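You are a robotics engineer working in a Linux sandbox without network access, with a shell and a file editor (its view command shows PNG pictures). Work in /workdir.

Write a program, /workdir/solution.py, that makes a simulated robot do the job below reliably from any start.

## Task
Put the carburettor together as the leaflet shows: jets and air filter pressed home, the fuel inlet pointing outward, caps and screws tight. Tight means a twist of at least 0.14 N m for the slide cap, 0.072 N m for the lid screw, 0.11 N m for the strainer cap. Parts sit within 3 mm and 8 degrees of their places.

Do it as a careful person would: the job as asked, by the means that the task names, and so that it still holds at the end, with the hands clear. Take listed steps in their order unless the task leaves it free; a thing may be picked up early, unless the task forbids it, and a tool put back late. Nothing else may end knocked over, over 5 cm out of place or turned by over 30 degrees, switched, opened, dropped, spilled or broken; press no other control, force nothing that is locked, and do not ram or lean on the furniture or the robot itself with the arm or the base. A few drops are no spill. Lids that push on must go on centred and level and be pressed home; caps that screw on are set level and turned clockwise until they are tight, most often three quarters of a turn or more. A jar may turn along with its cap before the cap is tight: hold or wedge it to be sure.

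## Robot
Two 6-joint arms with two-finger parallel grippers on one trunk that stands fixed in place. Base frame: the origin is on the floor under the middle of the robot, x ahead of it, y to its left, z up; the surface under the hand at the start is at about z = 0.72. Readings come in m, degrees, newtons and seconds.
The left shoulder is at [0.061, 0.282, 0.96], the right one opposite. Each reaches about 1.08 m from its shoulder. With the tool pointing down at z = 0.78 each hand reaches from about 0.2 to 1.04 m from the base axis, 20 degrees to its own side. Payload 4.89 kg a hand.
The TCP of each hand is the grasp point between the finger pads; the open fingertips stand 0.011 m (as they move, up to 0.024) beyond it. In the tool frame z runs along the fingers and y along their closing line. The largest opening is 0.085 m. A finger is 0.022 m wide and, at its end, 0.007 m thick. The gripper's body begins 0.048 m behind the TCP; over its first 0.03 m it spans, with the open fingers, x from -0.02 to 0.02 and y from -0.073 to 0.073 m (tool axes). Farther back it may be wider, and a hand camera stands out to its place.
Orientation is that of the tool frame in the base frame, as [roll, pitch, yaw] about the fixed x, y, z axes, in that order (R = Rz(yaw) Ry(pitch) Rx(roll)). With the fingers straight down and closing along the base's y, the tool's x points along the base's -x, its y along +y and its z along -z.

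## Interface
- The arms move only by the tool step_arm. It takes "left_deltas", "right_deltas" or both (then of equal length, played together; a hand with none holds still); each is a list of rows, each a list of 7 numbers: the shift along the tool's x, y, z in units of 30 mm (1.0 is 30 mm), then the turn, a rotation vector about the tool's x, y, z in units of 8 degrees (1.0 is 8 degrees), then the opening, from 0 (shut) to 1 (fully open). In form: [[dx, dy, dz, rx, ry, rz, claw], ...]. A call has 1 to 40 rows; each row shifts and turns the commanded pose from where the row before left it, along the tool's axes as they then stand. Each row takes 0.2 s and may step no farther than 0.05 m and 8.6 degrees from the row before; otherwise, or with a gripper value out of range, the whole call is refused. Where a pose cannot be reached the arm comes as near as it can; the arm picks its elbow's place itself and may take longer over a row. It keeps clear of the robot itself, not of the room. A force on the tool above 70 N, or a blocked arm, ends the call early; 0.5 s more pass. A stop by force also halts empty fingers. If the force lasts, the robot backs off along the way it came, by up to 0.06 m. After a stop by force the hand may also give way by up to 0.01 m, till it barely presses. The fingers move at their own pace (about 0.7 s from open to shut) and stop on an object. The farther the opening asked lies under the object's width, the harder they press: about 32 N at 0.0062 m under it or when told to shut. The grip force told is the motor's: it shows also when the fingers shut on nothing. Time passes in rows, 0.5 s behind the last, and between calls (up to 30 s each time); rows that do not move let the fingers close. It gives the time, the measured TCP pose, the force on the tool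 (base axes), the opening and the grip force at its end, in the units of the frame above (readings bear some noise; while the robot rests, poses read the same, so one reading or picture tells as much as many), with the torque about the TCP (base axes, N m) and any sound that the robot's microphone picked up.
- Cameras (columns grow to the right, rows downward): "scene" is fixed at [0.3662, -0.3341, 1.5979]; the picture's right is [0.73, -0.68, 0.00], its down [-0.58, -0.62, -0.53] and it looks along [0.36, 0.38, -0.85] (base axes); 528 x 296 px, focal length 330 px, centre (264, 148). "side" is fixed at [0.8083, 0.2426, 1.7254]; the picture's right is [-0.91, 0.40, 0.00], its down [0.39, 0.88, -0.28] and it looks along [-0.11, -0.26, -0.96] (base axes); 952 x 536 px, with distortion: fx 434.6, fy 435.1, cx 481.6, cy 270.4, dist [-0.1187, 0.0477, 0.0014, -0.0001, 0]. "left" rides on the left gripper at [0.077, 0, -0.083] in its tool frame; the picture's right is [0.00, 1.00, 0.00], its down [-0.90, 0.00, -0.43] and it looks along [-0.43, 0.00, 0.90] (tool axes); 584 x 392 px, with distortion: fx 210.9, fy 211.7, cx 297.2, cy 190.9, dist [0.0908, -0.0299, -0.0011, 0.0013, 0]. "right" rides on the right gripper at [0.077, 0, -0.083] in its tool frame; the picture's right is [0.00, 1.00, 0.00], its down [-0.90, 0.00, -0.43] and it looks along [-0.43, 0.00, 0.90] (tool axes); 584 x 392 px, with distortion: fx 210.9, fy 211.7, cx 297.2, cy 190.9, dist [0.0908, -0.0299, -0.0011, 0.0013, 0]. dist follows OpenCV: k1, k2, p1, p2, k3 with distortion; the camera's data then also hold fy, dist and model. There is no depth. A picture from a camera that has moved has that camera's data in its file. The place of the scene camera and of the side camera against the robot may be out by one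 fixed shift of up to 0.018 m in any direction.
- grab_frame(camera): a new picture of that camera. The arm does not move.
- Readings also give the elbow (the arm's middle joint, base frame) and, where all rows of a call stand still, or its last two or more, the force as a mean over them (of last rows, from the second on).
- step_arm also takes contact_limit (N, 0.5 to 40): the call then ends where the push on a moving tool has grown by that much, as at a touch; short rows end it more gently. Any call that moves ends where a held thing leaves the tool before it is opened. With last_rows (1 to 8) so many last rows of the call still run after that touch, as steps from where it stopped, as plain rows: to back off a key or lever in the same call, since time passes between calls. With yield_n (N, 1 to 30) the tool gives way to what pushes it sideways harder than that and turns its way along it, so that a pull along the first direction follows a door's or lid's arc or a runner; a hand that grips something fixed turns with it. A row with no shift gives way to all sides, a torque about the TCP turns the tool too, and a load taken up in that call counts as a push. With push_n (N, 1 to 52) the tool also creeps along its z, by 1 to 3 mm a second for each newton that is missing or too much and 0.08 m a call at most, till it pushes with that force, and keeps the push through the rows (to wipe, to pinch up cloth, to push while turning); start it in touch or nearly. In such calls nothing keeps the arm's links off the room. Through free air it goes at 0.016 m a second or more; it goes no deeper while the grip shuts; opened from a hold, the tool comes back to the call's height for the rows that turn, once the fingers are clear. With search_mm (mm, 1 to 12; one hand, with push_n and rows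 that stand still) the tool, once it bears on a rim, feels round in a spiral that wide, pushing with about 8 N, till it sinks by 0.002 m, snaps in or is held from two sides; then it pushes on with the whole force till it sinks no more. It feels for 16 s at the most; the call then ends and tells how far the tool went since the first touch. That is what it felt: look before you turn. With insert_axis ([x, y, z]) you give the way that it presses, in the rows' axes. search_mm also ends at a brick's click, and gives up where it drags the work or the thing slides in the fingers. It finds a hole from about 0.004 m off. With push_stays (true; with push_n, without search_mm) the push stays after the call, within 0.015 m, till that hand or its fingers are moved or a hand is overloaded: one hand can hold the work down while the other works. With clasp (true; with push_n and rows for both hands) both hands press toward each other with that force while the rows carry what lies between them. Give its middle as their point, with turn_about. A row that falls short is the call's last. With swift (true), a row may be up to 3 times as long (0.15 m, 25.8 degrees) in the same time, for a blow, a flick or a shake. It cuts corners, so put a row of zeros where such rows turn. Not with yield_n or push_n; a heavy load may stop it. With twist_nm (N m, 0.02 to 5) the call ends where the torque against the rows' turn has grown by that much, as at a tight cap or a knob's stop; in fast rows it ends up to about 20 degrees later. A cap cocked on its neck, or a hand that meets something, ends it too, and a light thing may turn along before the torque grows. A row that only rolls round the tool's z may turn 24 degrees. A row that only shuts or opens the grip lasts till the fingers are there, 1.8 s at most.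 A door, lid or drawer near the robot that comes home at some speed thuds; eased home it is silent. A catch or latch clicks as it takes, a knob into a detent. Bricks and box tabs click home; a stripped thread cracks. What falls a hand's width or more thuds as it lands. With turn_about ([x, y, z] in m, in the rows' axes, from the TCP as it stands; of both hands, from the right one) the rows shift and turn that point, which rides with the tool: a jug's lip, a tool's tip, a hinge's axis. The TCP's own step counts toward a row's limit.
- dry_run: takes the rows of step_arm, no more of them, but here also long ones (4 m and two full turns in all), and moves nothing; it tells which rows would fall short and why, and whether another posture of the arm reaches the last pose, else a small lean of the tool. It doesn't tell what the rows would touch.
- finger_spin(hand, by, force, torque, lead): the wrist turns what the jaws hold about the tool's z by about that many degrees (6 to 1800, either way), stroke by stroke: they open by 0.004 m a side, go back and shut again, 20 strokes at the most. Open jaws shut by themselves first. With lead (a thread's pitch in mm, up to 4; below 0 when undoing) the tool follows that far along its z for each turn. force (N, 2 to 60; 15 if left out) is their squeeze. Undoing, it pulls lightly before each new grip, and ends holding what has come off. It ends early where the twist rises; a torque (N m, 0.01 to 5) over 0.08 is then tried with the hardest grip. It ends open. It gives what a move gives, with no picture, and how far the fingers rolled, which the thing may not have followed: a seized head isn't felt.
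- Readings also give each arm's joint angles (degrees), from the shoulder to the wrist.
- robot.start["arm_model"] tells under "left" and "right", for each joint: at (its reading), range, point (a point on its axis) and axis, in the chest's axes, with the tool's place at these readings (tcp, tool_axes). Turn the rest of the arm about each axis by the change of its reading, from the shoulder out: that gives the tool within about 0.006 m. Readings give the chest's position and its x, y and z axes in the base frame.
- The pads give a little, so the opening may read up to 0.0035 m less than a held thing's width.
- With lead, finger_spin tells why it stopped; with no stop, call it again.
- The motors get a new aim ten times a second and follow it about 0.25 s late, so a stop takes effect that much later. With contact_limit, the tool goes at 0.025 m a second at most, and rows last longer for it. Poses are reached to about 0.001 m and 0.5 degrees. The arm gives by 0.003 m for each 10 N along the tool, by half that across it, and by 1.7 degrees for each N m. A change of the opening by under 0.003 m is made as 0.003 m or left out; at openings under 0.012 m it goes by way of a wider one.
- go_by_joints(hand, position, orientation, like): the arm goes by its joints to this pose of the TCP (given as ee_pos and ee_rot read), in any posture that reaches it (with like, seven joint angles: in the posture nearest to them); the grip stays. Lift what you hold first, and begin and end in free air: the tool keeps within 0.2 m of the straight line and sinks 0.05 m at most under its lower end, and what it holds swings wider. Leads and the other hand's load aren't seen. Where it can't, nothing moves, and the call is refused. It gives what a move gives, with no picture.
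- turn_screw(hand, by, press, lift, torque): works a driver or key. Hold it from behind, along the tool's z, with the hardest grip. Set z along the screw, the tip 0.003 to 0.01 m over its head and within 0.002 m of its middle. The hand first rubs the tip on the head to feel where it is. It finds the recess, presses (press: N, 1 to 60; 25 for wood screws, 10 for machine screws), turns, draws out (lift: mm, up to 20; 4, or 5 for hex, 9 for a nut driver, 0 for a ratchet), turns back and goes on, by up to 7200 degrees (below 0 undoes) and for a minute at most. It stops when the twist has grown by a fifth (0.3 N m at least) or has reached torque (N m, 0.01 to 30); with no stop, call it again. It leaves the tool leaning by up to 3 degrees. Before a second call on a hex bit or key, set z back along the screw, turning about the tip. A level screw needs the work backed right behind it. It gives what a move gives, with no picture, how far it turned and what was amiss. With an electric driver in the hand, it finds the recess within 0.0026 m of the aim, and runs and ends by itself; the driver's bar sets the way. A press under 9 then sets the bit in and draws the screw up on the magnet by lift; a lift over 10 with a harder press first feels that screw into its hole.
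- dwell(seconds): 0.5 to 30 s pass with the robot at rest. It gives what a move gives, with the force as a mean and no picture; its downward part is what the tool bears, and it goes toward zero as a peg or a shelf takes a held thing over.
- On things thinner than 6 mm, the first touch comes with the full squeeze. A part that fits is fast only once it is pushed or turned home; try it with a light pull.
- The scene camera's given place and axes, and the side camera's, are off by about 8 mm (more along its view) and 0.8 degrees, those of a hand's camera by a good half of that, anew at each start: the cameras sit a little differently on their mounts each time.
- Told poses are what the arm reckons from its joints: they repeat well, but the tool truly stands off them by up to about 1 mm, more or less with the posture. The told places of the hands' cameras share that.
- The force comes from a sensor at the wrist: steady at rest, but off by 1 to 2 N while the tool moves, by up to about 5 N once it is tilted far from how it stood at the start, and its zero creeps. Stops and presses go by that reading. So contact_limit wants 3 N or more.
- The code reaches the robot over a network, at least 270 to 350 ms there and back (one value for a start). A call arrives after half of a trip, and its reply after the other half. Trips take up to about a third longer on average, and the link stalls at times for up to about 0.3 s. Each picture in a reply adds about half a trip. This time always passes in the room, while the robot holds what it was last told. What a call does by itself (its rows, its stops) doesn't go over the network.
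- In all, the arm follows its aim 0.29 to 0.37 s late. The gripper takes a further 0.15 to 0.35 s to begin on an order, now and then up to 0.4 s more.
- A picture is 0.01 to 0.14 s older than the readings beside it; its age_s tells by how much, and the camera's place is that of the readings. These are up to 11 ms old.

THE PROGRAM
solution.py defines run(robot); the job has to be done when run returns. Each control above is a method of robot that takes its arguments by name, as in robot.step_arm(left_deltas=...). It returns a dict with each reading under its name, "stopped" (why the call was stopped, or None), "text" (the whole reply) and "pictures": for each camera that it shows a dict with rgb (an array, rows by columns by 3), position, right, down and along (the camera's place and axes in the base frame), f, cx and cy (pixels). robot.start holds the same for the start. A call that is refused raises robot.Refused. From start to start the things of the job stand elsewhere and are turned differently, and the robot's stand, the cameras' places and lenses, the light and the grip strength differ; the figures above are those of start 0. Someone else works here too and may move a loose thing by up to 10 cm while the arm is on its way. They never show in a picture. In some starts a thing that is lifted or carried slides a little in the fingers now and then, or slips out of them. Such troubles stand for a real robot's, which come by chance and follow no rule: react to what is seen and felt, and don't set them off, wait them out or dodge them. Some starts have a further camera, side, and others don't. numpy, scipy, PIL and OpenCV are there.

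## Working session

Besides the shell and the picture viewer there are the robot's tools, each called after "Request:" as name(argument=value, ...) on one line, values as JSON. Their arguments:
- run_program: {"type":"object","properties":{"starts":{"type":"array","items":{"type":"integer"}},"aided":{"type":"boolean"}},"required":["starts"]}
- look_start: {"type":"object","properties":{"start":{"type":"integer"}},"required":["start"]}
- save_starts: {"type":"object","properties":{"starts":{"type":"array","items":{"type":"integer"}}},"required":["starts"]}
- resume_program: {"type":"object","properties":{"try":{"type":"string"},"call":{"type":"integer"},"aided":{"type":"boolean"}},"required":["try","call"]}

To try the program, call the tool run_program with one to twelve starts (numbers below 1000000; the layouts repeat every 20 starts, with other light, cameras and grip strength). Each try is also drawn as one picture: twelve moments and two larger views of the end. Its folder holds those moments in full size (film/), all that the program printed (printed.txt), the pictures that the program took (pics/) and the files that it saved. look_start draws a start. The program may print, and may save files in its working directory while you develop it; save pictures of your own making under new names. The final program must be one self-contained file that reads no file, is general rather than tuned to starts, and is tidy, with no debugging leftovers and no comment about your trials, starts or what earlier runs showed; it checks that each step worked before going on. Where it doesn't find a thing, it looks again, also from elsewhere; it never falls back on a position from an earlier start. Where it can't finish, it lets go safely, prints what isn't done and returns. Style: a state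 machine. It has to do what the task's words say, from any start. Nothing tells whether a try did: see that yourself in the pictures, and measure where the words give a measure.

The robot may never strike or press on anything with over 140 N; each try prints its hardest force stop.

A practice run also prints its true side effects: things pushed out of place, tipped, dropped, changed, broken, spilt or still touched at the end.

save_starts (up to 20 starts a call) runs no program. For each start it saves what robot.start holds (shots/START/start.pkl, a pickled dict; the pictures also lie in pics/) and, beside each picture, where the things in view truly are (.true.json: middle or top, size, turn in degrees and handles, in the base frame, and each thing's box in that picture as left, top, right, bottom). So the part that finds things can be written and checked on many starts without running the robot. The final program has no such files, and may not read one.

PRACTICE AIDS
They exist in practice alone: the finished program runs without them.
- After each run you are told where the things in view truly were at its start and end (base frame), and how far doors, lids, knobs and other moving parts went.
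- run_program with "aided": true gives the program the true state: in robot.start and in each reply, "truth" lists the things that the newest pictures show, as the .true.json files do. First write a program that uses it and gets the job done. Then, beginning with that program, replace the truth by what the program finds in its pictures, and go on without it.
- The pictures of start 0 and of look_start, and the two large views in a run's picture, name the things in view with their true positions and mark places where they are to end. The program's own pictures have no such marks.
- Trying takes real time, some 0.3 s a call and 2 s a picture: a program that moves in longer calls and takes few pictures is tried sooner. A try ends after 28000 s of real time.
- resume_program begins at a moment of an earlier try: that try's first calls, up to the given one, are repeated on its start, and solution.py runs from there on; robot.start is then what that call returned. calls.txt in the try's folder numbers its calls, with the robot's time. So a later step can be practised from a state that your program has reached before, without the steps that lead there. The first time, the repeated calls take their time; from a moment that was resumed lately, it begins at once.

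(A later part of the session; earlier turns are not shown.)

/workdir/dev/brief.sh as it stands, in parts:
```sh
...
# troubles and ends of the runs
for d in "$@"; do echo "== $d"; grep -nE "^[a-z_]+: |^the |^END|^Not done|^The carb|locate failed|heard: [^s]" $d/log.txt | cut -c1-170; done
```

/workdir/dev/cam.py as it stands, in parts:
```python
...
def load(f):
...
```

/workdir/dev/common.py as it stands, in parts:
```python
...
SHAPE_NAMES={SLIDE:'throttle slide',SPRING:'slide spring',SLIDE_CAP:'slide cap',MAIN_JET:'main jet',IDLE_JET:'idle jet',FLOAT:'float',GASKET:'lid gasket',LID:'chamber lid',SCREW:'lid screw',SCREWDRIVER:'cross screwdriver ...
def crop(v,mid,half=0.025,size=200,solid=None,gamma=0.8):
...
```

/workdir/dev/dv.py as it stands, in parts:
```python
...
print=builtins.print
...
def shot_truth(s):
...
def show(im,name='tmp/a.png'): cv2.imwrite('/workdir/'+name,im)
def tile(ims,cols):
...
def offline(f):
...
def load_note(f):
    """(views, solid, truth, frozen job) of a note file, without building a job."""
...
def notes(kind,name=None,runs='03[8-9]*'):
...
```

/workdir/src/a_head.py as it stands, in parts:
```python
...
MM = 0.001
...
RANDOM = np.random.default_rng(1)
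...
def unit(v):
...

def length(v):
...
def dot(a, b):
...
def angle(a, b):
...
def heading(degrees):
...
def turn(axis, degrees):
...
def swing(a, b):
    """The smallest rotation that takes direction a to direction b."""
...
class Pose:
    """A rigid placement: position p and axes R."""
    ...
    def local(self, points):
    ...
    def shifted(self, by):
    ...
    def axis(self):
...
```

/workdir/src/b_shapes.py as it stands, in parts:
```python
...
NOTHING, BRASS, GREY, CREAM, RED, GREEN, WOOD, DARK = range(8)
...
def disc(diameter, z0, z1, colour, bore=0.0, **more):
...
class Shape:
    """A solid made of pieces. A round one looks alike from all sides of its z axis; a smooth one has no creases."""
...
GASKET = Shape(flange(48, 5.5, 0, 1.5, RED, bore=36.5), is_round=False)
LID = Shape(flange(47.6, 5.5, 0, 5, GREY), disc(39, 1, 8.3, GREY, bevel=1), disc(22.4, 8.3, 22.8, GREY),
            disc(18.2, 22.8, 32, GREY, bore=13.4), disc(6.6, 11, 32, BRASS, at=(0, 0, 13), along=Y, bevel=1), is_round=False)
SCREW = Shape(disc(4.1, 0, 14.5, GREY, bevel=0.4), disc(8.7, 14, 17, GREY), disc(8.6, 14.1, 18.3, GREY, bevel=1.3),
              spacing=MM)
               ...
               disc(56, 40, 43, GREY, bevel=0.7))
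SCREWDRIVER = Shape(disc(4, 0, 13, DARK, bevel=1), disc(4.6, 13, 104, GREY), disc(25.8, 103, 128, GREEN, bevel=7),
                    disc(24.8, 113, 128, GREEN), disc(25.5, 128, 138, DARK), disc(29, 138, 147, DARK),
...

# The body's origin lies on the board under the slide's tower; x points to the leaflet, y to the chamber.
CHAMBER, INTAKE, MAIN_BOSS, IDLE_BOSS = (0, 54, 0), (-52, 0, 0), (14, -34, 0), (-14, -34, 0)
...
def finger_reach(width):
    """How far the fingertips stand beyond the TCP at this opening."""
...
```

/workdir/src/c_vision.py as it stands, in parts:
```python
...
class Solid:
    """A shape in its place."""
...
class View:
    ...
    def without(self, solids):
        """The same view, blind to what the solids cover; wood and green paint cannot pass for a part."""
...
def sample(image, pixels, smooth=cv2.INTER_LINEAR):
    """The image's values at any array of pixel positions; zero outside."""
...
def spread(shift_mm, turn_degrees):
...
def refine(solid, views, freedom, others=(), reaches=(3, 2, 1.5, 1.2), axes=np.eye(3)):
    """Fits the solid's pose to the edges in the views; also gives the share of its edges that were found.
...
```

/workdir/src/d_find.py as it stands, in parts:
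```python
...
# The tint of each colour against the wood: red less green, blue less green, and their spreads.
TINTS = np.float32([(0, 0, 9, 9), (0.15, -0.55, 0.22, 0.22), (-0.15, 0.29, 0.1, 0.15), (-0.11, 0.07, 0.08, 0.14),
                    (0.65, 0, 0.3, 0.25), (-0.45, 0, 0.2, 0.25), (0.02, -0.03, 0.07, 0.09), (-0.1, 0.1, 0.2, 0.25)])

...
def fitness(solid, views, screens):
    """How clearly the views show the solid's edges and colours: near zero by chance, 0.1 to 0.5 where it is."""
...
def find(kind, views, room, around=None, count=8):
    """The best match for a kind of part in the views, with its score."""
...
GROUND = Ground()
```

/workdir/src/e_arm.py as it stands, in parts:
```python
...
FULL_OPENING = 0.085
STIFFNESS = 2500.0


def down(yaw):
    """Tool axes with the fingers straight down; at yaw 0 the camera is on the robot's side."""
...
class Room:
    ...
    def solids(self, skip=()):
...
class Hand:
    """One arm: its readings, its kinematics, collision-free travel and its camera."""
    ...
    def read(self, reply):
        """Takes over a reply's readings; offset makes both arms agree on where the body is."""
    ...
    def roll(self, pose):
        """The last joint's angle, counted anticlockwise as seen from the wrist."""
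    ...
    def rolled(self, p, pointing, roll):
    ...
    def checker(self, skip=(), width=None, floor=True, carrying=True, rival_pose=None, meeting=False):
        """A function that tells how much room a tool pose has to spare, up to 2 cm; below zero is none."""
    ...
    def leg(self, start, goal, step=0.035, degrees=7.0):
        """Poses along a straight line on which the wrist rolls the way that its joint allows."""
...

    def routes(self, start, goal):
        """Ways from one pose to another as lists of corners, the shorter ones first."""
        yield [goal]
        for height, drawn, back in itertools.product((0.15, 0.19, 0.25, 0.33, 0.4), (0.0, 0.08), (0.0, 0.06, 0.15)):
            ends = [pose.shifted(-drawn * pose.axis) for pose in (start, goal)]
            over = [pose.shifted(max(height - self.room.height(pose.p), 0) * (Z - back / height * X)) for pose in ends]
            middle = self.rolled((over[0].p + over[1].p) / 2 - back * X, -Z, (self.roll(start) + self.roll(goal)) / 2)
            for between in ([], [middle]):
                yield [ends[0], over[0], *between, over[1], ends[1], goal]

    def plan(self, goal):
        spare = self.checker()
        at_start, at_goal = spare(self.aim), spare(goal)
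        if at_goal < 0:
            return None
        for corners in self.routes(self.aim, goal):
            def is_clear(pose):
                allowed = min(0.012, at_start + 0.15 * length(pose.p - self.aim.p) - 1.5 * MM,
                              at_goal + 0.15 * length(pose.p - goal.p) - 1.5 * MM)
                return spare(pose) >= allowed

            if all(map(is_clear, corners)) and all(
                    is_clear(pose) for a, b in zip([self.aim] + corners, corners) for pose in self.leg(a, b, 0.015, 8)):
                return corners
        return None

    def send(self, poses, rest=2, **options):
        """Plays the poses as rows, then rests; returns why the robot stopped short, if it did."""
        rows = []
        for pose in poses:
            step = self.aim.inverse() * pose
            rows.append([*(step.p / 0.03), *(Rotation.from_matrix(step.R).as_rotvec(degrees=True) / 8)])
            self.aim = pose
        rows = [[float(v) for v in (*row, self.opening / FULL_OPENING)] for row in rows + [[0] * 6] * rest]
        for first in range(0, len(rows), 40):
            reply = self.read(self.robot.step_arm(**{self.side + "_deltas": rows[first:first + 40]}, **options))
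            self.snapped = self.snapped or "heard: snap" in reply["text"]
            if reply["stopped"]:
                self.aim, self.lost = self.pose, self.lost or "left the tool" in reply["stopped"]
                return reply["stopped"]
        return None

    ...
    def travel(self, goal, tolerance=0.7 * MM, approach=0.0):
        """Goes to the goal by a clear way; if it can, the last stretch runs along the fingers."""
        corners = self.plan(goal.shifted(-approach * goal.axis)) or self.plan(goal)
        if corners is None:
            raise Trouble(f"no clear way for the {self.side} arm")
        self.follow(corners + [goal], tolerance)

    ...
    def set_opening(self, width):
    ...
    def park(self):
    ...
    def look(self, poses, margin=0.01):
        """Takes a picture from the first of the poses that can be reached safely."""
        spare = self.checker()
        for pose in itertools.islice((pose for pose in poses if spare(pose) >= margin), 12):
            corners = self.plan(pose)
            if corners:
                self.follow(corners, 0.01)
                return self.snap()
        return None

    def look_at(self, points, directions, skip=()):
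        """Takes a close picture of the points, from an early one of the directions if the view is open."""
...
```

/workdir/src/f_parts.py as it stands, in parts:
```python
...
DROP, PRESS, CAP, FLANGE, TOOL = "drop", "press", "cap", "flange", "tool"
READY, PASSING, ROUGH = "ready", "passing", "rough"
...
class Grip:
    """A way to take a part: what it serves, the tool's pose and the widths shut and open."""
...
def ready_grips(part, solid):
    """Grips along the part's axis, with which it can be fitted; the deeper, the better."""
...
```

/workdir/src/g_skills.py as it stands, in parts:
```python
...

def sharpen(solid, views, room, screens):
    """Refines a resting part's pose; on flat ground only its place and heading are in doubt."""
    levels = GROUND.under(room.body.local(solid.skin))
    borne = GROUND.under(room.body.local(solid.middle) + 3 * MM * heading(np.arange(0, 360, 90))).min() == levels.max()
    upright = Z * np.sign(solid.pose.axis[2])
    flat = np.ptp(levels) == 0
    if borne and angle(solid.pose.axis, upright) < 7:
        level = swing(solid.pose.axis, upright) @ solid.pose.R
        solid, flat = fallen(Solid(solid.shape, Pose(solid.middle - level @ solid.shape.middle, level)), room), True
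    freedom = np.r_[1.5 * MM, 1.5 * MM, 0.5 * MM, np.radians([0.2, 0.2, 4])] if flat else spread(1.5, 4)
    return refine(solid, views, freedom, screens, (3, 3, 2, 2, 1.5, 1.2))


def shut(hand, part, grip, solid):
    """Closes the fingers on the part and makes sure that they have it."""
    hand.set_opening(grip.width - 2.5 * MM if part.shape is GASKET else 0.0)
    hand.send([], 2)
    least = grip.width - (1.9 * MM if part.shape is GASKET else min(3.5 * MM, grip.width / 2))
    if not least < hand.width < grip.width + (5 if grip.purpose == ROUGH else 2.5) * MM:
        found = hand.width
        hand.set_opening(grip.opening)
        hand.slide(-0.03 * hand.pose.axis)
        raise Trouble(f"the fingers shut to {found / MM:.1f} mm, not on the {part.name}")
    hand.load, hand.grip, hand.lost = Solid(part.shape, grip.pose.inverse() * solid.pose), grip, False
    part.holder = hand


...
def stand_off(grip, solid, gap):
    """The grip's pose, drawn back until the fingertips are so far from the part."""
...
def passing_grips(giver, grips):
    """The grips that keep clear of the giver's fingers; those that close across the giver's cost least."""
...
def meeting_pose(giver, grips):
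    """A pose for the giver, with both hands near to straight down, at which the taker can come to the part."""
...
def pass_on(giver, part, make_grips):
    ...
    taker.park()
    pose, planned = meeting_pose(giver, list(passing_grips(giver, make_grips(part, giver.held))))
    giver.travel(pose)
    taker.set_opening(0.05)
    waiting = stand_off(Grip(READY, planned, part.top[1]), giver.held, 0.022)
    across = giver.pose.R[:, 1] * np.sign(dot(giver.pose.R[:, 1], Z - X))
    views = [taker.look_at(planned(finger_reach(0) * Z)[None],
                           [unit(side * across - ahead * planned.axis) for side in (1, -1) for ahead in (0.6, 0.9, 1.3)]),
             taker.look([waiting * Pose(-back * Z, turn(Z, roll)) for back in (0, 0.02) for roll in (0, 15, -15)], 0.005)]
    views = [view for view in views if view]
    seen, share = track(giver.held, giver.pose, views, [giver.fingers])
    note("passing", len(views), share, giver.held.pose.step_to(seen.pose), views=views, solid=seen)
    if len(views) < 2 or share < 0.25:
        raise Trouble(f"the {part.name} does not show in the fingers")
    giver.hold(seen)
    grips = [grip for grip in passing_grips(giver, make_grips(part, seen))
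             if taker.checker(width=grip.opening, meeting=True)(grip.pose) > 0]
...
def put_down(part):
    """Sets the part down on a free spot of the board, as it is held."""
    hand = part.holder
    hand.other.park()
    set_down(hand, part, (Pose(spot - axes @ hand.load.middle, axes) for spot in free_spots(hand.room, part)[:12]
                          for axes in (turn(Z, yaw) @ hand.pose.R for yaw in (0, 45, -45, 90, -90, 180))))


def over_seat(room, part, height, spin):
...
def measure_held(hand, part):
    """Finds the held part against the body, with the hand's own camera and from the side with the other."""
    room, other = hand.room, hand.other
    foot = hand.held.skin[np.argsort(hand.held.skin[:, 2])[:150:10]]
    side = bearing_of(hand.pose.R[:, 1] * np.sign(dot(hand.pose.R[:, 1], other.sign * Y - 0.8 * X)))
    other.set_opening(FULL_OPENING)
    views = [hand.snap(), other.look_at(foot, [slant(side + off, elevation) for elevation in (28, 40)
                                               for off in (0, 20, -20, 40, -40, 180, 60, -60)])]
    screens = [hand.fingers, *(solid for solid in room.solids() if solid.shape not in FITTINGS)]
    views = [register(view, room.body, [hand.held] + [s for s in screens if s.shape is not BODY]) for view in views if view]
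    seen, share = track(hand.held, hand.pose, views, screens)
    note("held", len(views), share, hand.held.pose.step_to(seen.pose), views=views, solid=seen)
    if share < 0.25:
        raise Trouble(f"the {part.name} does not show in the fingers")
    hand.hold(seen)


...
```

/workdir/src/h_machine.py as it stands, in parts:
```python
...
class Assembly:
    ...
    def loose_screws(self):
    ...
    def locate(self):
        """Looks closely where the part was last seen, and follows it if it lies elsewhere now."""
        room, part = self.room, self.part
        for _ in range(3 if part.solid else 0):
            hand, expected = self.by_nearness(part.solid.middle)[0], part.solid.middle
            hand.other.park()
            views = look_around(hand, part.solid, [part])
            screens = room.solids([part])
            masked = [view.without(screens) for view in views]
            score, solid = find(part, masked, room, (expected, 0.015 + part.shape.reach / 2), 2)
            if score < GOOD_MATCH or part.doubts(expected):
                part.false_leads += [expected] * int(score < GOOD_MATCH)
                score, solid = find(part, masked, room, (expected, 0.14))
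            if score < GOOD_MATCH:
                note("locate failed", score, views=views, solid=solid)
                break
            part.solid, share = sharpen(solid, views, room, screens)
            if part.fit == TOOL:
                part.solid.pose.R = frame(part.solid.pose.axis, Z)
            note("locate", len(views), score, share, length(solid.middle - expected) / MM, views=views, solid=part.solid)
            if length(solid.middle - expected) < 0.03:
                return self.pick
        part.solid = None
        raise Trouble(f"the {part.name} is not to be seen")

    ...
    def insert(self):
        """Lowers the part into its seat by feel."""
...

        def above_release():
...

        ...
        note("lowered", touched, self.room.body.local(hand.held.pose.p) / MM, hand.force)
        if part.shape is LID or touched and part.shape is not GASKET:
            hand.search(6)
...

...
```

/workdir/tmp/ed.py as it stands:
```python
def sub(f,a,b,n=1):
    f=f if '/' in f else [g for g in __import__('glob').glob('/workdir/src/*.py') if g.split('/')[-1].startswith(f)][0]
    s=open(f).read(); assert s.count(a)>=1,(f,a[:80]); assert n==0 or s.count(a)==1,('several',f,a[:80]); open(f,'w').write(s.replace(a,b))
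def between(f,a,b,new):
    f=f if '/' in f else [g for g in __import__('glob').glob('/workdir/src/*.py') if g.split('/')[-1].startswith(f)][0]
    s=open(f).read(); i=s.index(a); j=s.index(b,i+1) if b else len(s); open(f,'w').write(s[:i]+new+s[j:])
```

View /workdir/tmp/a.png

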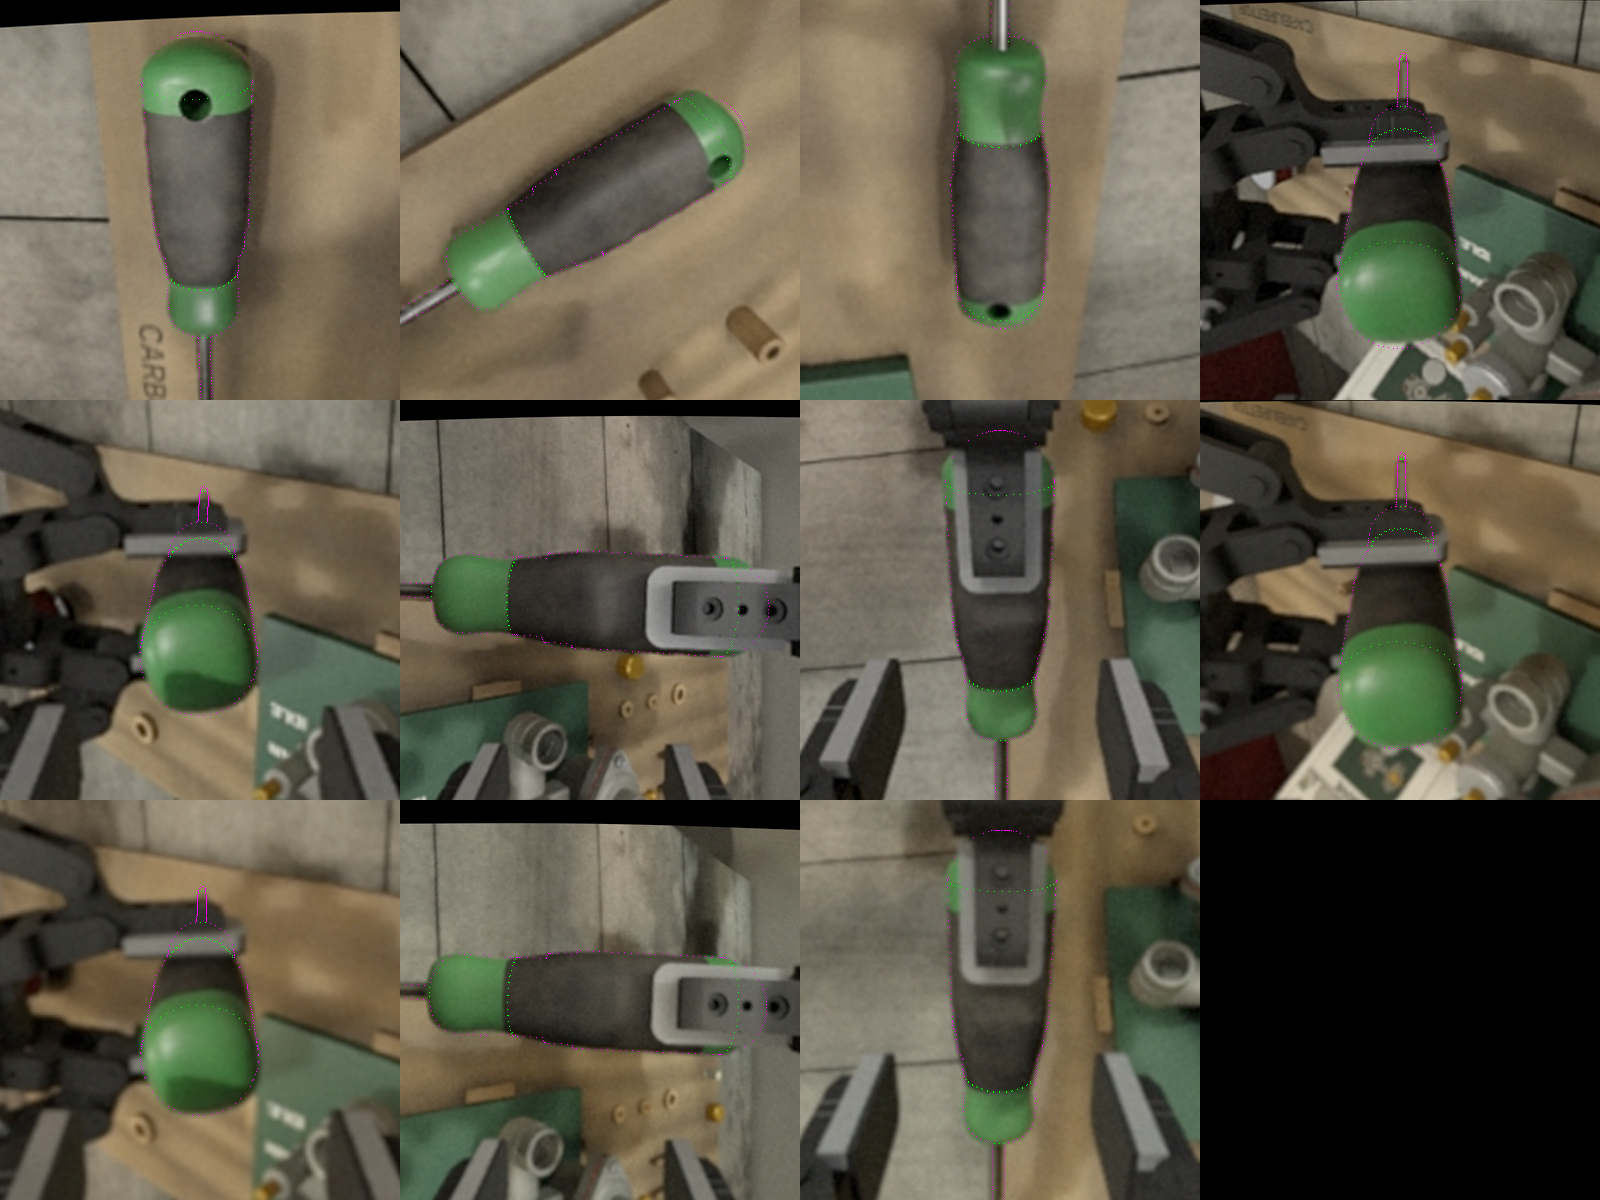

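```bash
cd /workdir && python3 - <<'E'
exec(open('/workdir/tmp/ed.py').read())
between('b','SCREWDRIVER = Shape(','# The body','''SCREWDRIVER = Shape(disc(4.8, 0, 14.5, DARK, bevel=1.5), disc(4.9, 13, 104, GREY), disc(25.8, 103, 128, GREEN, bevel=7),
                    disc(24.8, 113, 128, GREEN), disc(25.5, 128, 138, DARK), disc(29, 138, 147, DARK),
                    disc(31.5, 147, 188, DARK), disc(31.4, 176, 205.5, GREEN, bevel=11), is_smooth=True, spacing=2 * MM)

''')
sub('d','''(0.15, -0.55, 0.22, 0.22), (-0.15, 0.29, 0.1, 0.15), (-0.11, 0.07, 0.08, 0.14),
                    (0.65, 0, 0.3, 0.25), (-0.45, 0, 0.2, 0.25)''','''(0.15, -0.52, 0.2, 0.21), (-0.14, 0.26, 0.1, 0.15), (-0.1, 0.05, 0.08, 0.14),
                    (0.65, 0, 0.3, 0.25), (-0.48, -0.25, 0.2, 0.2)''')
E
python3 - <<'E'
exec(open('/workdir/dev/dv.py').read())
print(shot_truth(7)['cross screwdriver'])
ims=[]
fs=notes('locate','cross screwdriver')[:1]+notes('passing','cross screwdriver')[:2]+notes('held','cross screwdriver')
for f in fs:
    views,solid,truth,job=load_note(f)
    s2,sh=refine(solid,views,spread(1.5,0.5),(),(3,2,1.5,1.2))
    print(f,round(sh,2),round(fitness(s2,views,[]),2),s2.pose.local(solid.pose.p)*1e3)
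    for v in views[('held' in f):]:
        ims+= [crop(v,s2.pose([0,0,0.155]),0.065,400,s2) if 'held' not in f else crop(v,s2.pose([0,0,0.01]),0.025,400,s2)]
show(tile(ims,4))
E
```

```text
Traceback (most recent call last):
  File "<stdin>", line 2, in <module>
KeyError: 'cross screwdriver'
```

View /workdir/tmp/a.png

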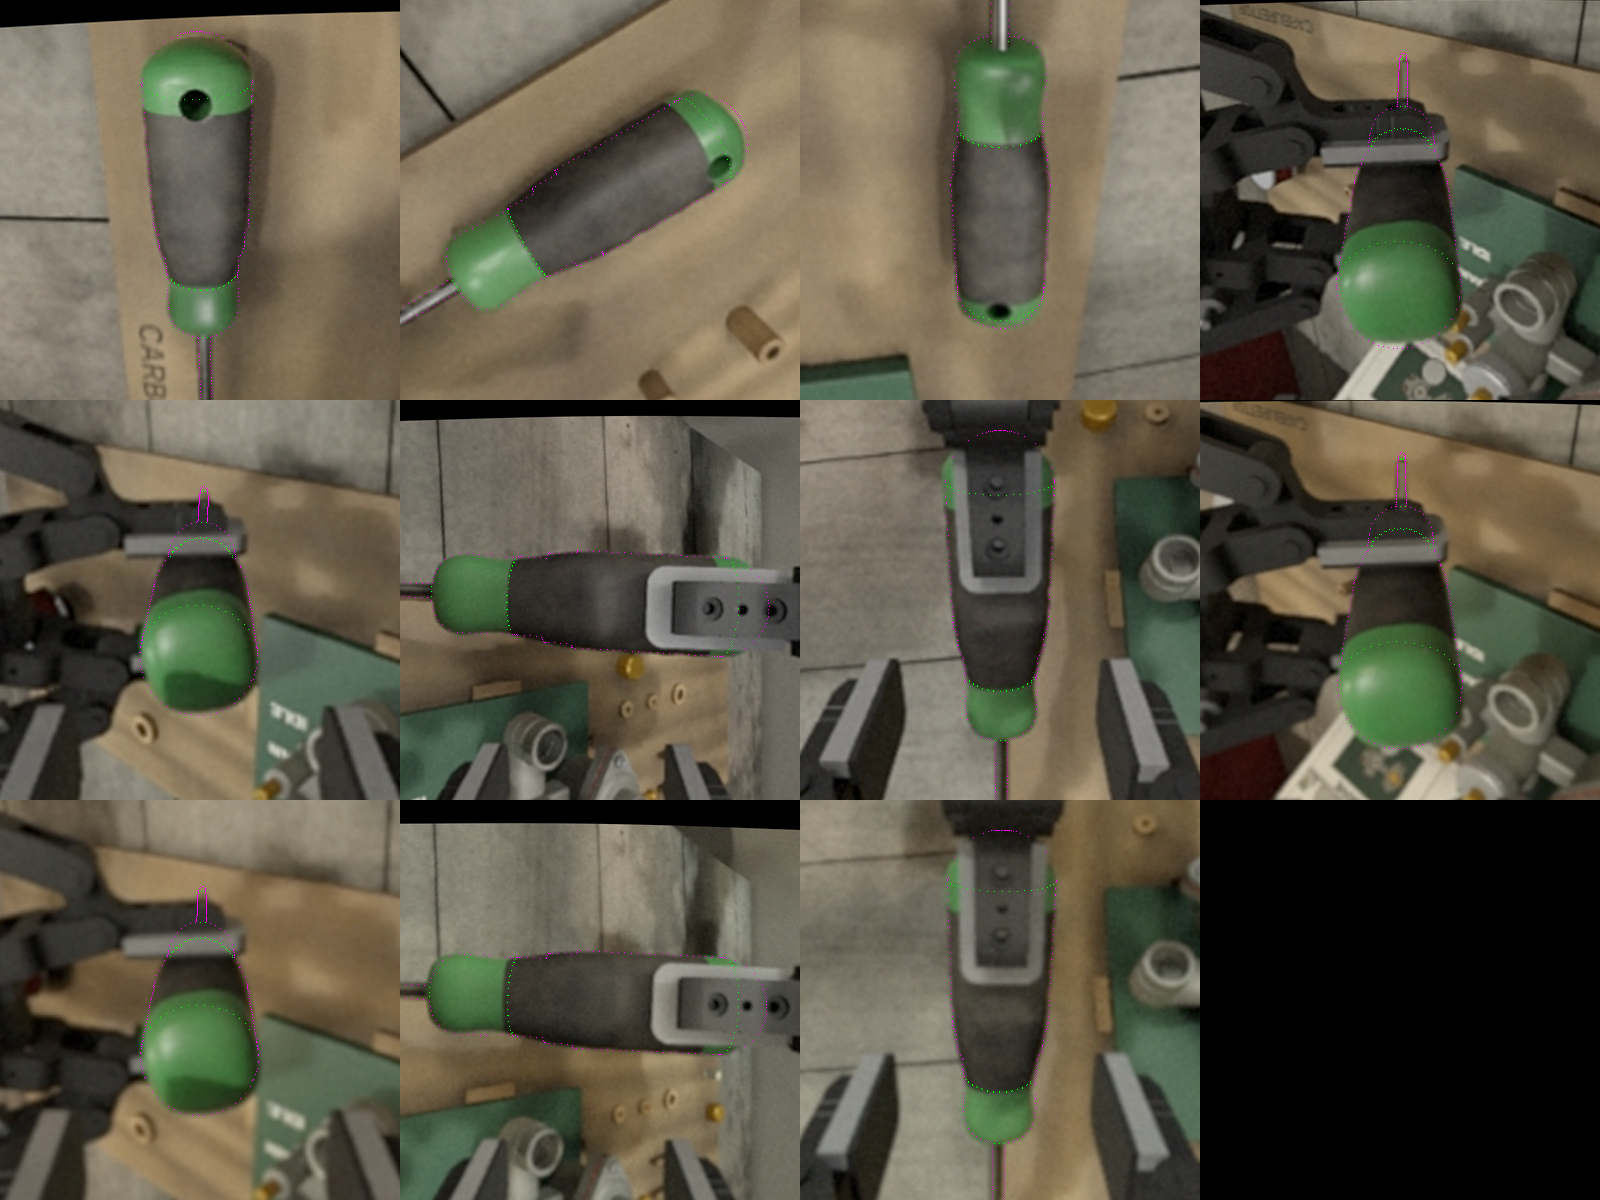

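```bash
cd /workdir && cat > tmp/sd.py <<'E'
exec(open('/workdir/dev/dv.py').read())
ims=[]
fs=notes('locate','cross screwdriver')[:1]+notes('passing','cross screwdriver')[:2]+notes('held','cross screwdriver')
for f in fs:
    views,solid,truth,job=load_note(f)
    if f==fs[0]: print(truth['cross screwdriver'])
    s2,sh=refine(solid,views,spread(1.5,0.5),(),(3,2,1.5,1.2))
    print(f,round(sh,2),round(fitness(s2,views,[]),2),s2.pose.local(solid.pose.p)*1e3)
    for v in views[('held' in f):]:
        ims+= [crop(v,s2.pose([0,0,0.155]),0.065,320,s2) if 'held' not in f else crop(v,s2.pose([0,0,0.01]),0.025,320,s2)]
show(tile(ims,4))
E
python3 tmp/sd.py
```

```text
[{'name': 'cross screwdriver', 'centre': [0.53, -0.135, 0.747], 'size': [0.204, 0.034, 0.031], 'yaw': -90.0, 'tilt': 0, 'foot_top_z': [0.732, 0.763], 'handles': [[0.53, -0.079, 0.747]]}]
/workdir/runs/038_start27/n0618_locate.pkl 0.68 0.38 [ 0.9058 -0.1517  0.1523]
/workdir/runs/038_start27/n0636_passing.pkl 0.67 0.11 [-0.0818 -0.8838  1.2252]
/workdir/runs/038_start27/n0716_passing.pkl 0.72 0.26 [ 0.4637 -0.2868 -0.133 ]
/workdir/runs/038_start27/n0653_held.pkl 0.69 0.19 [ 0.0257 -1.3689  0.2109]
/workdir/runs/038_start27/n0683_held.pkl 0.63 0.17 [ 0.737   0.0573 -0.685 ]
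/workdir/runs/038_start29/n0726_held.pkl 0.66 0.11 [-0.2994 -0.2344 -0.4922]
/workdir/runs/038_start29/n0742_held.pkl 0.66 0.12 [-0.0057 -0.1184 -0.0556]
/workdir/runs/038_start29/n0770_held.pkl 0.57 0.11 [0.0033 0.8064 0.1738]
```

View /workdir/tmp/a.png

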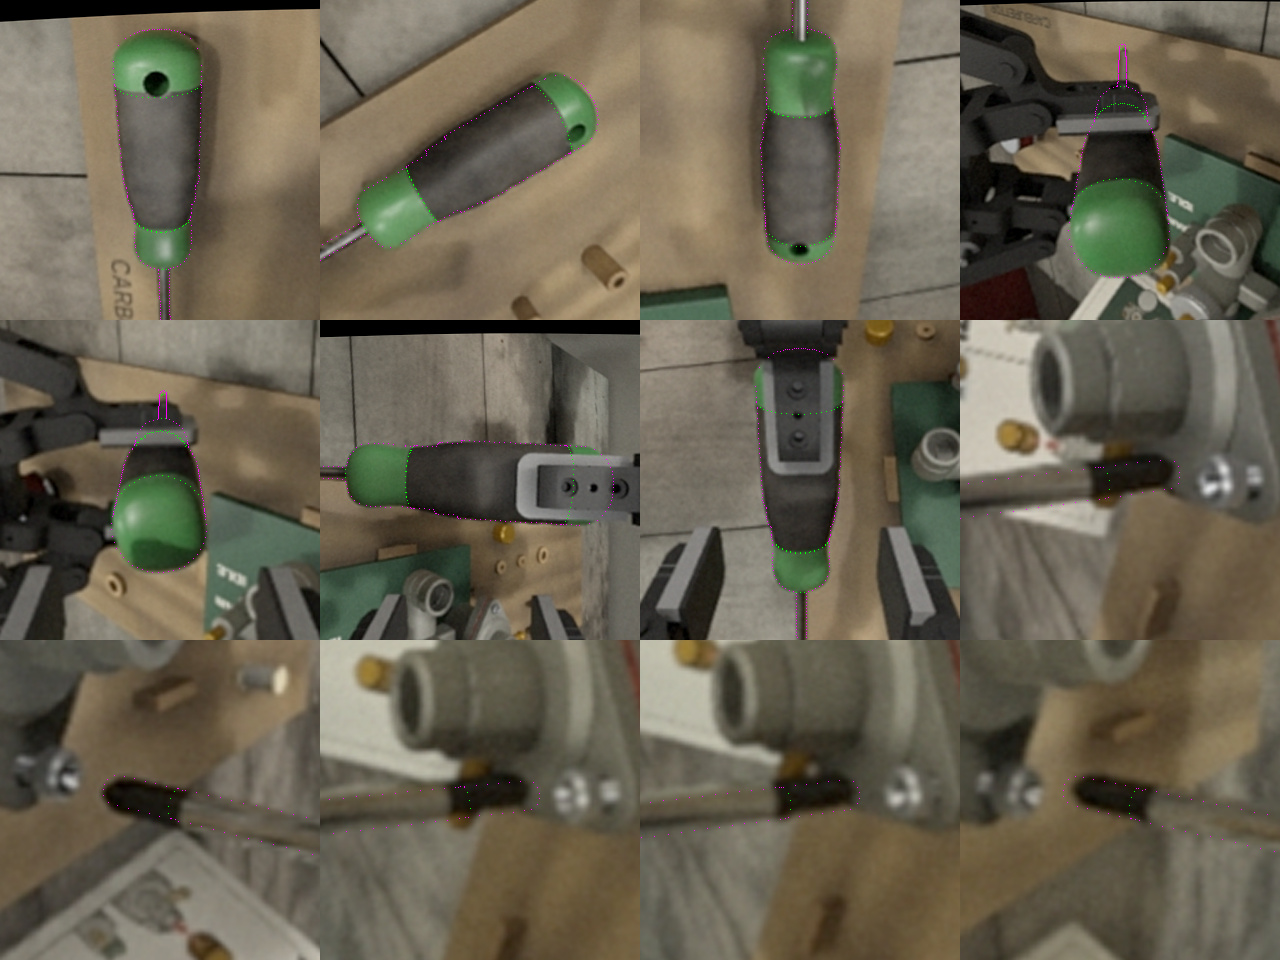

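```bash
cd /workdir && python3 - <<'E'
exec(open('/workdir/tmp/ed.py').read())
sub('b','disc(4.8, 0, 14.5, DARK, bevel=1.5), disc(4.9, 13, 104, GREY)','disc(5, 0, 5, DARK, bevel=2.3), disc(5, 2.5, 15.5, DARK), disc(5, 15.5, 104, GREY)')
sub('b',', disc(25.8, 103, 128, GREEN, bevel=7),\n                    disc(24.8, 113, 128, GREEN), disc(25.5, 128, 138, DARK), disc(29, 138, 147, DARK),\n                    disc(31.5, 147, 188, DARK), disc(31.4, 176, 205.5, GREEN, bevel=11), is_smooth=True, spacing=2 * MM)',
 ',\n                    disc(25.8, 103, 128, GREEN, bevel=7), disc(24.8, 113, 128, GREEN), disc(25.5, 128, 138, DARK),\n                    disc(29, 138, 147, DARK), disc(31.5, 147, 187.5, DARK), disc(31.4, 176, 205, GREEN, bevel=11),\n                    is_smooth=True, spacing=2 * MM)')
# sharpen
between('g','def sharpen(','def shut(','''def sharpen(solid, views, room, screens):
    """Refines a resting part's pose; on flat ground only its place and heading are in doubt."""
    levels = GROUND.under(room.body.local(solid.skin))
    under = GROUND.under(room.body.local(solid.middle) + 3 * MM * heading(np.arange(0, 360, 90)))
    upright, flat = Z * np.sign(solid.pose.axis[2]), np.ptp(levels) == 0
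    if under.min() == levels.max() and angle(solid.pose.axis, upright) < 7:
        axes = swing(solid.pose.axis, upright) @ solid.pose.R
        pose = Pose(solid.middle - axes @ solid.shape.middle, axes)
        solid, flat = Solid(solid.shape, pose.shifted((under.min() - room.height(pose(solid.shape.skin)).min()) * Z)), True
    freedom = np.r_[1.5 * MM, 1.5 * MM, 0.5 * MM, np.radians([0.2, 0.2, 4])] if flat else spread(1.5, 4)
    return refine(solid, views, freedom, screens, (3, 3, 2, 2, 1.5, 1.2))


''')
sub('g','for off in (0, 20, -20, 40, -40, 180, 60, -60)])]','for off in (30, -30, 15, -15, 45, -45, 0, 150, -150)])]')
# planner
between('e','    def routes(','    def send(','''    def routes(self, start, goal):
        """Ways from one pose to another as lists of corners: the short ones first, then random detours."""
        def over_the_top(ends, height, back):
            over = [pose.shifted(max(height - self.room.height(pose.p), 0) * (Z - back / height * X)) for pose in ends]
            middle = self.rolled((over[0].p + over[1].p) / 2 - back * X, -Z, (self.roll(start) + self.roll(goal)) / 2)
            return ([ends[0], over[0], *between, over[1], ends[1], goal] for between in ([], [middle]))

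        def beside(pose):
            pointing = unit(pose.axis - RANDOM.uniform(0, 1.5) * Z)
            shift = RANDOM.uniform(0, 1) * (RANDOM.normal(size=3) * 0.06 - 0.06 * pose.axis)
            return self.rolled(pose.p + shift, pointing, self.roll(pose))

        yield [goal]
        for height, drawn, back in itertools.product((0.15, 0.19, 0.25, 0.33, 0.4), (0.0, 0.08), (0.0, 0.06, 0.15)):
            yield from over_the_top([pose.shifted(-drawn * pose.axis) for pose in (start, goal)], height, back)
        for _ in range(DETOURS):
            yield from over_the_top([beside(start), goal.shifted(-RANDOM.choice((0, 0.08)) * goal.axis)],
                                    RANDOM.uniform(0.12, 0.4), RANDOM.uniform(-0.03, 0.15))

    def plan(self, goal, persist=False):
        """The corners of a clear way to the goal, or None; the room to spare has to grow away from both ends."""
        spare = self.checker()
        at_start, at_goal = spare(self.aim), spare(goal)
        if at_goal < 0:
            return None
        for margin, growth, tries in ((0.012, 0.15, 61), (4 * MM, 0.03, None))[:1 + persist]:
            def is_clear(pose):
                return spare(pose) >= min(margin, at_start + growth * length(pose.p - self.aim.p) - 1.5 * MM,
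                                          at_goal + growth * length(pose.p - goal.p) - 1.5 * MM)

            for corners in itertools.islice(self.routes(self.aim, goal), tries):
                if all(map(is_clear, corners)) and all(
                        is_clear(pose) for a, b in zip([self.aim] + corners, corners) for pose in self.leg(a, b, 0.015, 8)):
                    return corners
        return None

''')
sub('e','STIFFNESS = 2500.0\n','STIFFNESS = 2500.0\nDETOURS = 300\n')
sub('e','corners = self.plan(goal.shifted(-approach * goal.axis)) or self.plan(goal)','corners = self.plan(goal.shifted(-approach * goal.axis)) or self.plan(goal, persist=True)')
sub('h','''        hand.other.park()
        if part.fit == TOOL:
            part.seat = self.loose_screws()[0].seat
        for _ in range(3):
''','''        if part.fit == TOOL:
            part.seat = self.loose_screws()[0].seat
        for _ in range(3):
            hand.other.park()
''')
sub('h','''        if part.shape is LID or touched and part.shape is not GASKET:''','''        if part.shape in (LID, SCREW) or touched and above_release() > 2 * MM and part.shape is not GASKET:''')
E
cat > tmp/p25.py <<'E'
exec(open('dev/dv.py').read())
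for k in range(3):
    job=offline('038_start25/c0618')
    R,L=job.hands
    t=time.time(); c=L.plan(Pose((0.38,0.32,1.04),down(0)),True); print(time.time()-t,c and [job.room.body.local(p.p).round(3) for p in c])
job=offline('038_start26/c0529'); part=job.part
giver=part.holder; taker=giver.other
pose,planned=meeting_pose(giver,list(passing_grips(giver,ready_grips(part,giver.held))))
giver.travel(pose); taker.set_opening(0.05)
across = giver.pose.R[:, 1] * np.sign(dot(giver.pose.R[:, 1], Z - X))
print(across,planned.axis)
Hand.snap=lambda s:'view'
sp=taker.checker()
old=Hand.look
def look(s,poses,margin=0.01):
    poses=list(poses); ok=[p for p in poses if sp(p)>=margin]; print(len(poses),len(ok),[s.plan(p) is not None for p in ok[:14]],[round(s.roll(p)) for p in ok[:14]],[round(angle(p.axis,-Z)) for p in ok[:14]])
Hand.look=look
taker.look_at(planned(finger_reach(0) * Z)[None],[unit(side * across - ahead * planned.axis) for side in (1, -1) for ahead in (0.6, 0.9, 1.3)])
E
python3 tmp/p25.py
```

```text
1.509716510772705 [array([0.038, 0.194, 0.099]), array([0.017, 0.194, 0.34 ]), array([-0.264,  0.168,  0.34 ]), array([-0.262,  0.168,  0.308]), array([-0.262,  0.168,  0.308])]
0.9613986015319824 [array([0.073, 0.178, 0.122]), array([0.049, 0.177, 0.309]), array([-0.262,  0.168,  0.388]), array([-0.262,  0.168,  0.388]), array([-0.262,  0.168,  0.308])]
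0.8549611568450928 [array([0.016, 0.177, 0.09 ]), array([-0.069,  0.176,  0.284]), array([-0.262,  0.168,  0.308]), array([-0.262,  0.168,  0.308]), array([-0.262,  0.168,  0.308])]
[-0.9943  0.     -0.1068] [ 0.0818  0.6429 -0.7615]
864 307 [True, True, True, True, True, True, True, True, True, True, True, True, True, True] [-47, -42, 10, -36, 16, -44, -21, -24, 20, -12, -47, -32, -16, -62] [58, 57, 48, 51, 54, 57, 48, 54, 61, 59, 58, 61, 66, 48]
```

```bash
cd /workdir && cat >> tmp/p25.py <<'E'
Hand.look=old
taker.look_at(planned(finger_reach(0) * Z)[None],[unit(side * across - ahead * planned.axis) for side in (1, -1) for ahead in (0.6, 0.9, 1.3)])
waiting = stand_off(Grip(READY, planned, part.top[1]), giver.held, 0.022)
print(taker.roll(waiting),job.room.body.local(waiting.p))
for w in (0.05,0.03,0.02):
  sp=taker.checker(width=w)
  print([round(sp(waiting * Pose(-back * Z, turn(Z, roll)))*1e3,1) for back in (0, 0.02,0.04) for roll in (0, 15, -15)])
print([taker.plan(waiting * Pose(-back * Z, turn(Z, roll))) is not None for back in (0, 0.02) for roll in (0, 15, -15)])
print([taker.plan(waiting * Pose(-back * Z, turn(Z, roll)),True) is not None for back in (0, 0.02) for roll in (0, 15, -15)])
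E
python3 tmp/p25.py | tail -6
```

```text
-13.473173230008856 [-0.1435 -0.0888  0.1734]
[np.float64(2.5), np.float64(1.0), np.float64(1.1), np.float64(11.3), np.float64(10.6), np.float64(10.6), 20.0, np.float64(19.5), np.float64(19.7)]
[np.float64(2.5), np.float64(1.0), np.float64(1.1), np.float64(11.3), np.float64(10.6), np.float64(10.6), 20.0, 20.0, 20.0]
[np.float64(2.5), np.float64(1.0), np.float64(1.1), np.float64(11.3), np.float64(10.6), np.float64(10.6), 20.0, 20.0, 20.0]
[True, True, True, False, False, False]
[True, True, True, True, True, True]
```

```bash
cd /workdir && python3 - <<'E'
exec(open('/workdir/tmp/ed.py').read())
sub('e','''        for pose in itertools.islice((pose for pose in poses if spare(pose) >= margin), 12):
            corners = self.plan(pose)
''','''        poses = list(itertools.islice((pose for pose in poses if spare(pose) >= margin), 12))
        for pose, persist in [(pose, False) for pose in poses] + [(pose, True) for pose in poses[:2]]:
            corners = self.plan(pose, persist)
''')
sub('g','for back in (0, 0.02) for roll in (0, 15, -15)], 0.005)]','for back in (0, 0.015, 0.03) for roll in (0, 15, -15)], 0.005)]')
E
cat > tmp/conf.py <<'E'
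import sys
exec(open('/workdir/dev/dv.py').read())
import random
fs=notes('locate')+notes('locate failed')
for f in fs[int(sys.argv[1])::2]:
    job,views,seen=offline(f[len('/workdir/runs/'):-4]); room=job.room; part=job.part
    truth=pickle.load(open(f,'rb'))['truth']
    t=min(truth[SHAPE_NAMES[seen.shape]],key=lambda t:length(t['centre']-seen.middle))
    screens=room.solids([part]); masked=[v.without(screens) for v in views]
    score,solid=find(part,masked,room,(seen.middle,0.015+part.shape.reach/2),2)
    if solid:
        s2,share=sharpen(solid,views,room,screens)
        print('TRUE',part.name.replace(' ','_'),f[-26:],f'{score:.2f} {share:.2f} {fitness(s2,views,screens):.2f}',((s2.middle-t['centre'])*1e3).round(1),round(angle(s2.pose.axis,Z)),t['tilt'],flush=True)
    screens=room.solids(); masked=[v.without(screens) for v in views]
    random.seed(f)
    for other in random.sample([p for p in room.parts if p is not part],2):
        score,solid=find(other,masked,room,(seen.middle,0.14),5)
        if solid:
            s2,share=sharpen(solid,views,room,screens)
            print('FALSE',other.name.replace(' ','_'),f[-26:],f'{score:.2f} {share:.2f} {fitness(s2,views,screens):.2f}',(room.body.local(s2.middle)*1e3).round(),round(angle(s2.pose.axis,Z)),flush=True)
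E
export OMP_NUM_THREADS=1; time (python3 tmp/conf.py 0 > tmp/c0.out 2>&1 & python3 tmp/conf.py 1 > tmp/c1.out 2>&1; wait); cat tmp/c0.out tmp/c1.out | grep -v FALSE | sort -k4,4n | sed 's/  */ /g' | head -30;  cat tmp/c0.out tmp/c1.out | grep FALSE | sort -k4,4nr | sed 's/  */ /g' | head -30; cat tmp/c?.out | grep -c FALSE
```

```text
TRUE lid 28/n0438_locate failed.pkl 0.21 0.66 0.10 [ 0.2 -0.3 0.6] 22 22
TRUE lid 28/n0481_locate failed.pkl 0.21 0.65 0.10 [ 0.2 -0.2 0.4] 22 22
TRUE lid 28/n0523_locate failed.pkl 0.20 0.67 0.09 [ 0.2 -0.2 0.5] 21 22
TRUE lid 28/n0571_locate failed.pkl 0.01 0.27 -0.03 [ 140.7 -254.5 -2.7] 21 22
TRUE lid 28/n0619_locate failed.pkl 0.20 0.67 0.09 [ 0.2 -0.1 0.6] 22 22
TRUE screwdriver 8_start29/n0687_locate.pkl 0.22 0.69 0.31 [-0.3 0.1 -3.1] 86 0
TRUE far_lid_screw 8_start29/n0630_locate.pkl 0.24 0.60 0.19 [0.1 0. 0.8] 80 80
TRUE float 8_start26/n0362_locate.pkl 0.24 0.60 0.26 [ 1. 0.1 -1.5] 0 0
TRUE float 8_start28/n0364_locate.pkl 0.26 0.66 0.26 [ 0.2 -1.2 -1.7] 0 0
TRUE screwdriver 8_start29/n0825_locate.pkl 0.26 0.64 0.33 [-0.6 0.3 -2.9] 87 0
TRUE strainer 8_start29/n0833_locate.pkl 0.26 0.76 0.16 [-0.1 0.1 0.6] 0 0
TRUE float 8_start29/n0418_locate.pkl 0.27 0.65 0.25 [-0. 0.3 -0.7] 0 0
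TRUE air_filter 8_start29/n0942_locate.pkl 0.29 0.54 0.26 [-0. 0.4 -0.6] 0 0
TRUE float 8_start25/n0400_locate.pkl 0.29 0.67 0.30 [ 0.2 0.2 -1.4] 0 0
TRUE screwdriver 8_start27/n0736_locate.pkl 0.29 0.70 0.38 [-1.6 0.5 -3.6] 86 0
TRUE main_jet 8_start27/n0252_locate.pkl 0.30 0.71 0.37 [-0.8 0.5 -0.7] 84 84
TRUE near_lid_screw 8_start29/n0543_locate.pkl 0.30 0.67 0.21 [0.3 0.1 1. ] 80 80
TRUE screwdriver 8_start27/n0618_locate.pkl 0.30 0.70 0.39 [-1.2 -0.1 -3.7] 86 0
TRUE spring 8_start27/n0141_locate.pkl 0.31 0.77 0.28 [-0.6 0.1 -0.4] 0 0
TRUE spring 8_start24/n0160_locate.pkl 0.32 0.76 0.33 [-0.6 0.1 -0.4] 0 0
TRUE idle_jet 8_start28/n0310_locate.pkl 0.33 0.71 0.34 [ 0.1 -1.2 -0.2] 89 90
TRUE main_jet 8_start27/n0233_locate.pkl 0.33 0.71 0.36 [-1.6 -0. -0.4] 84 84
TRUE main_jet 8_start28/n0255_locate.pkl 0.33 0.80 0.36 [ 0.6 -0.9 -0.2] 84 84
TRUE near_lid_screw 8_start26/n0483_locate.pkl 0.33 0.63 0.23 [0.3 0.5 0.6] 80 80
TRUE near_lid_screw 8_start26/n0521_locate.pkl 0.33 0.72 0.23 [ 0.5 -0.2 0.6] 80 80
TRUE main_jet 8_start25/n0257_locate.pkl 0.34 0.74 0.40 [ 0. 0. -0.2] 84 84
TRUE spring 8_start28/n0140_locate.pkl 0.34 0.76 0.30 [ 0.4 -1.2 -0.1] 0 0
TRUE far_lid_screw 8_start29/n0607_locate.pkl 0.35 0.68 0.24 [-0.2 0.6 0.8] 81 80
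TRUE idle_jet 8_start26/n0307_locate.pkl 0.35 0.92 0.37 [ 0.6 -0.4 -0.2] 88 90
TRUE idle_jet 8_start29/n0344_locate.pkl 0.35 0.74 0.34 [-0.2 0.1 0.7] 92 90
FALSE air_filter 8_start29/n0687_locate.pkl 0.39 0.57 0.21 [ -41. -336. 21.] 0
FALSE slide_cap 8_start29/n0242_locate.pkl 0.36 0.45 0.24 [ 147. -105. 6.] 33
FALSE slide_cap 8_start28/n0364_locate.pkl 0.34 0.45 0.19 [145. 207. 8.] 45
FALSE slide_cap 8_start27/n0507_locate.pkl 0.31 0.47 0.14 [144. 194. 8.] 53
FALSE far_lid_screw 8_start24/n0142_locate.pkl 0.29 0.58 0.20 [ -7. -165. 10.] 170
FALSE far_lid_screw 8_start27/n0102_locate.pkl 0.25 0.36 0.18 [150. -63. -9.] 80
FALSE slide_cap 8_start25/n0257_locate.pkl 0.23 0.34 0.07 [141. -79. -0.] 146
FALSE spring 8_start27/n0309_locate.pkl 0.23 0.46 0.24 [ 152. -122. -6.] 90
FALSE slide_cap 8_start27/n0399_locate.pkl 0.22 0.48 0.12 [150. 145. 0.] 146
FALSE spring 8_start25/n0168_locate.pkl 0.22 0.52 0.22 [ 186. -181. -7.] 90
FALSE far_lid_screw 8_start29/n0367_locate.pkl 0.21 0.47 0.14 [155. 68. -8.] 80
FALSE far_lid_screw 8_start26/n0401_locate.pkl 0.20 0.54 0.13 [182. 123. -9.] 80
FALSE far_lid_screw 8_start29/n0458_locate.pkl 0.20 0.46 0.12 [156. 140. -8.] 80
FALSE lid 8_start29/n0098_locate.pkl 0.20 0.40 0.08 [ 151. -148. 18.] 42
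FALSE slide_cap 8_start25/n0313_locate.pkl 0.20 0.51 0.04 [140. -75. 0.] 146
FALSE air_filter 8_start24/n0142_locate.pkl 0.19 0.51 0.08 [ 139. -131. 16.] 41
FALSE near_lid_screw 8_start25/n0439_locate.pkl 0.19 0.45 0.10 [162. 165. -8.] 80
FALSE near_lid_screw 8_start29/n0367_locate.pkl 0.19 0.40 0.11 [155. 62. -8.] 80
FALSE far_lid_screw 8_start25/n0475_locate.pkl 0.18 0.41 0.13 [164. 196. -8.] 80
FALSE lid 8_start25/n0313_locate.pkl 0.18 0.47 0.10 [149. -97. 12.] 42
FALSE slide_cap 8_start25/n0439_locate.pkl 0.18 0.44 0.12 [157. 134. -0.] 146
FALSE spring 8_start25/n0257_locate.pkl 0.18 0.26 0.15 [152. -74. -6.] 90
FALSE spring 8_start28/n0402_locate.pkl 0.18 0.35 0.17 [156. 150. -6.] 90
FALSE air_filter 8_start24/n0178_locate.pkl 0.17 0.51 0.05 [ 143. -118. 14.] 46
FALSE air_filter 8_start25/n0090_locate.pkl 0.17 0.30 0.02 [ 158. -166. 15.] 90
FALSE lid 8_start27/n0102_locate.pkl 0.17 0.35 0.08 [146. -46. 20.] 52
FALSE near_lid_screw 8_start29/n0098_locate.pkl 0.17 0.40 0.10 [ 153. -122. -8.] 80
FALSE slide_cap 8_start27/n0564_locate.pkl 0.17 0.40 0.04 [129. 296. 11.] 135
FALSE spring 8_start27/n0744_locate.pkl 0.17 0.45 0.16 [148. 214. -6.] 90
FALSE far_lid_screw 8_start28/n0235_locate.pkl 0.16 0.39 0.09 [173. -26. -8.] 80
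158
real	2m14.761s
user	4m21.302s
sys	0m3.338s
```

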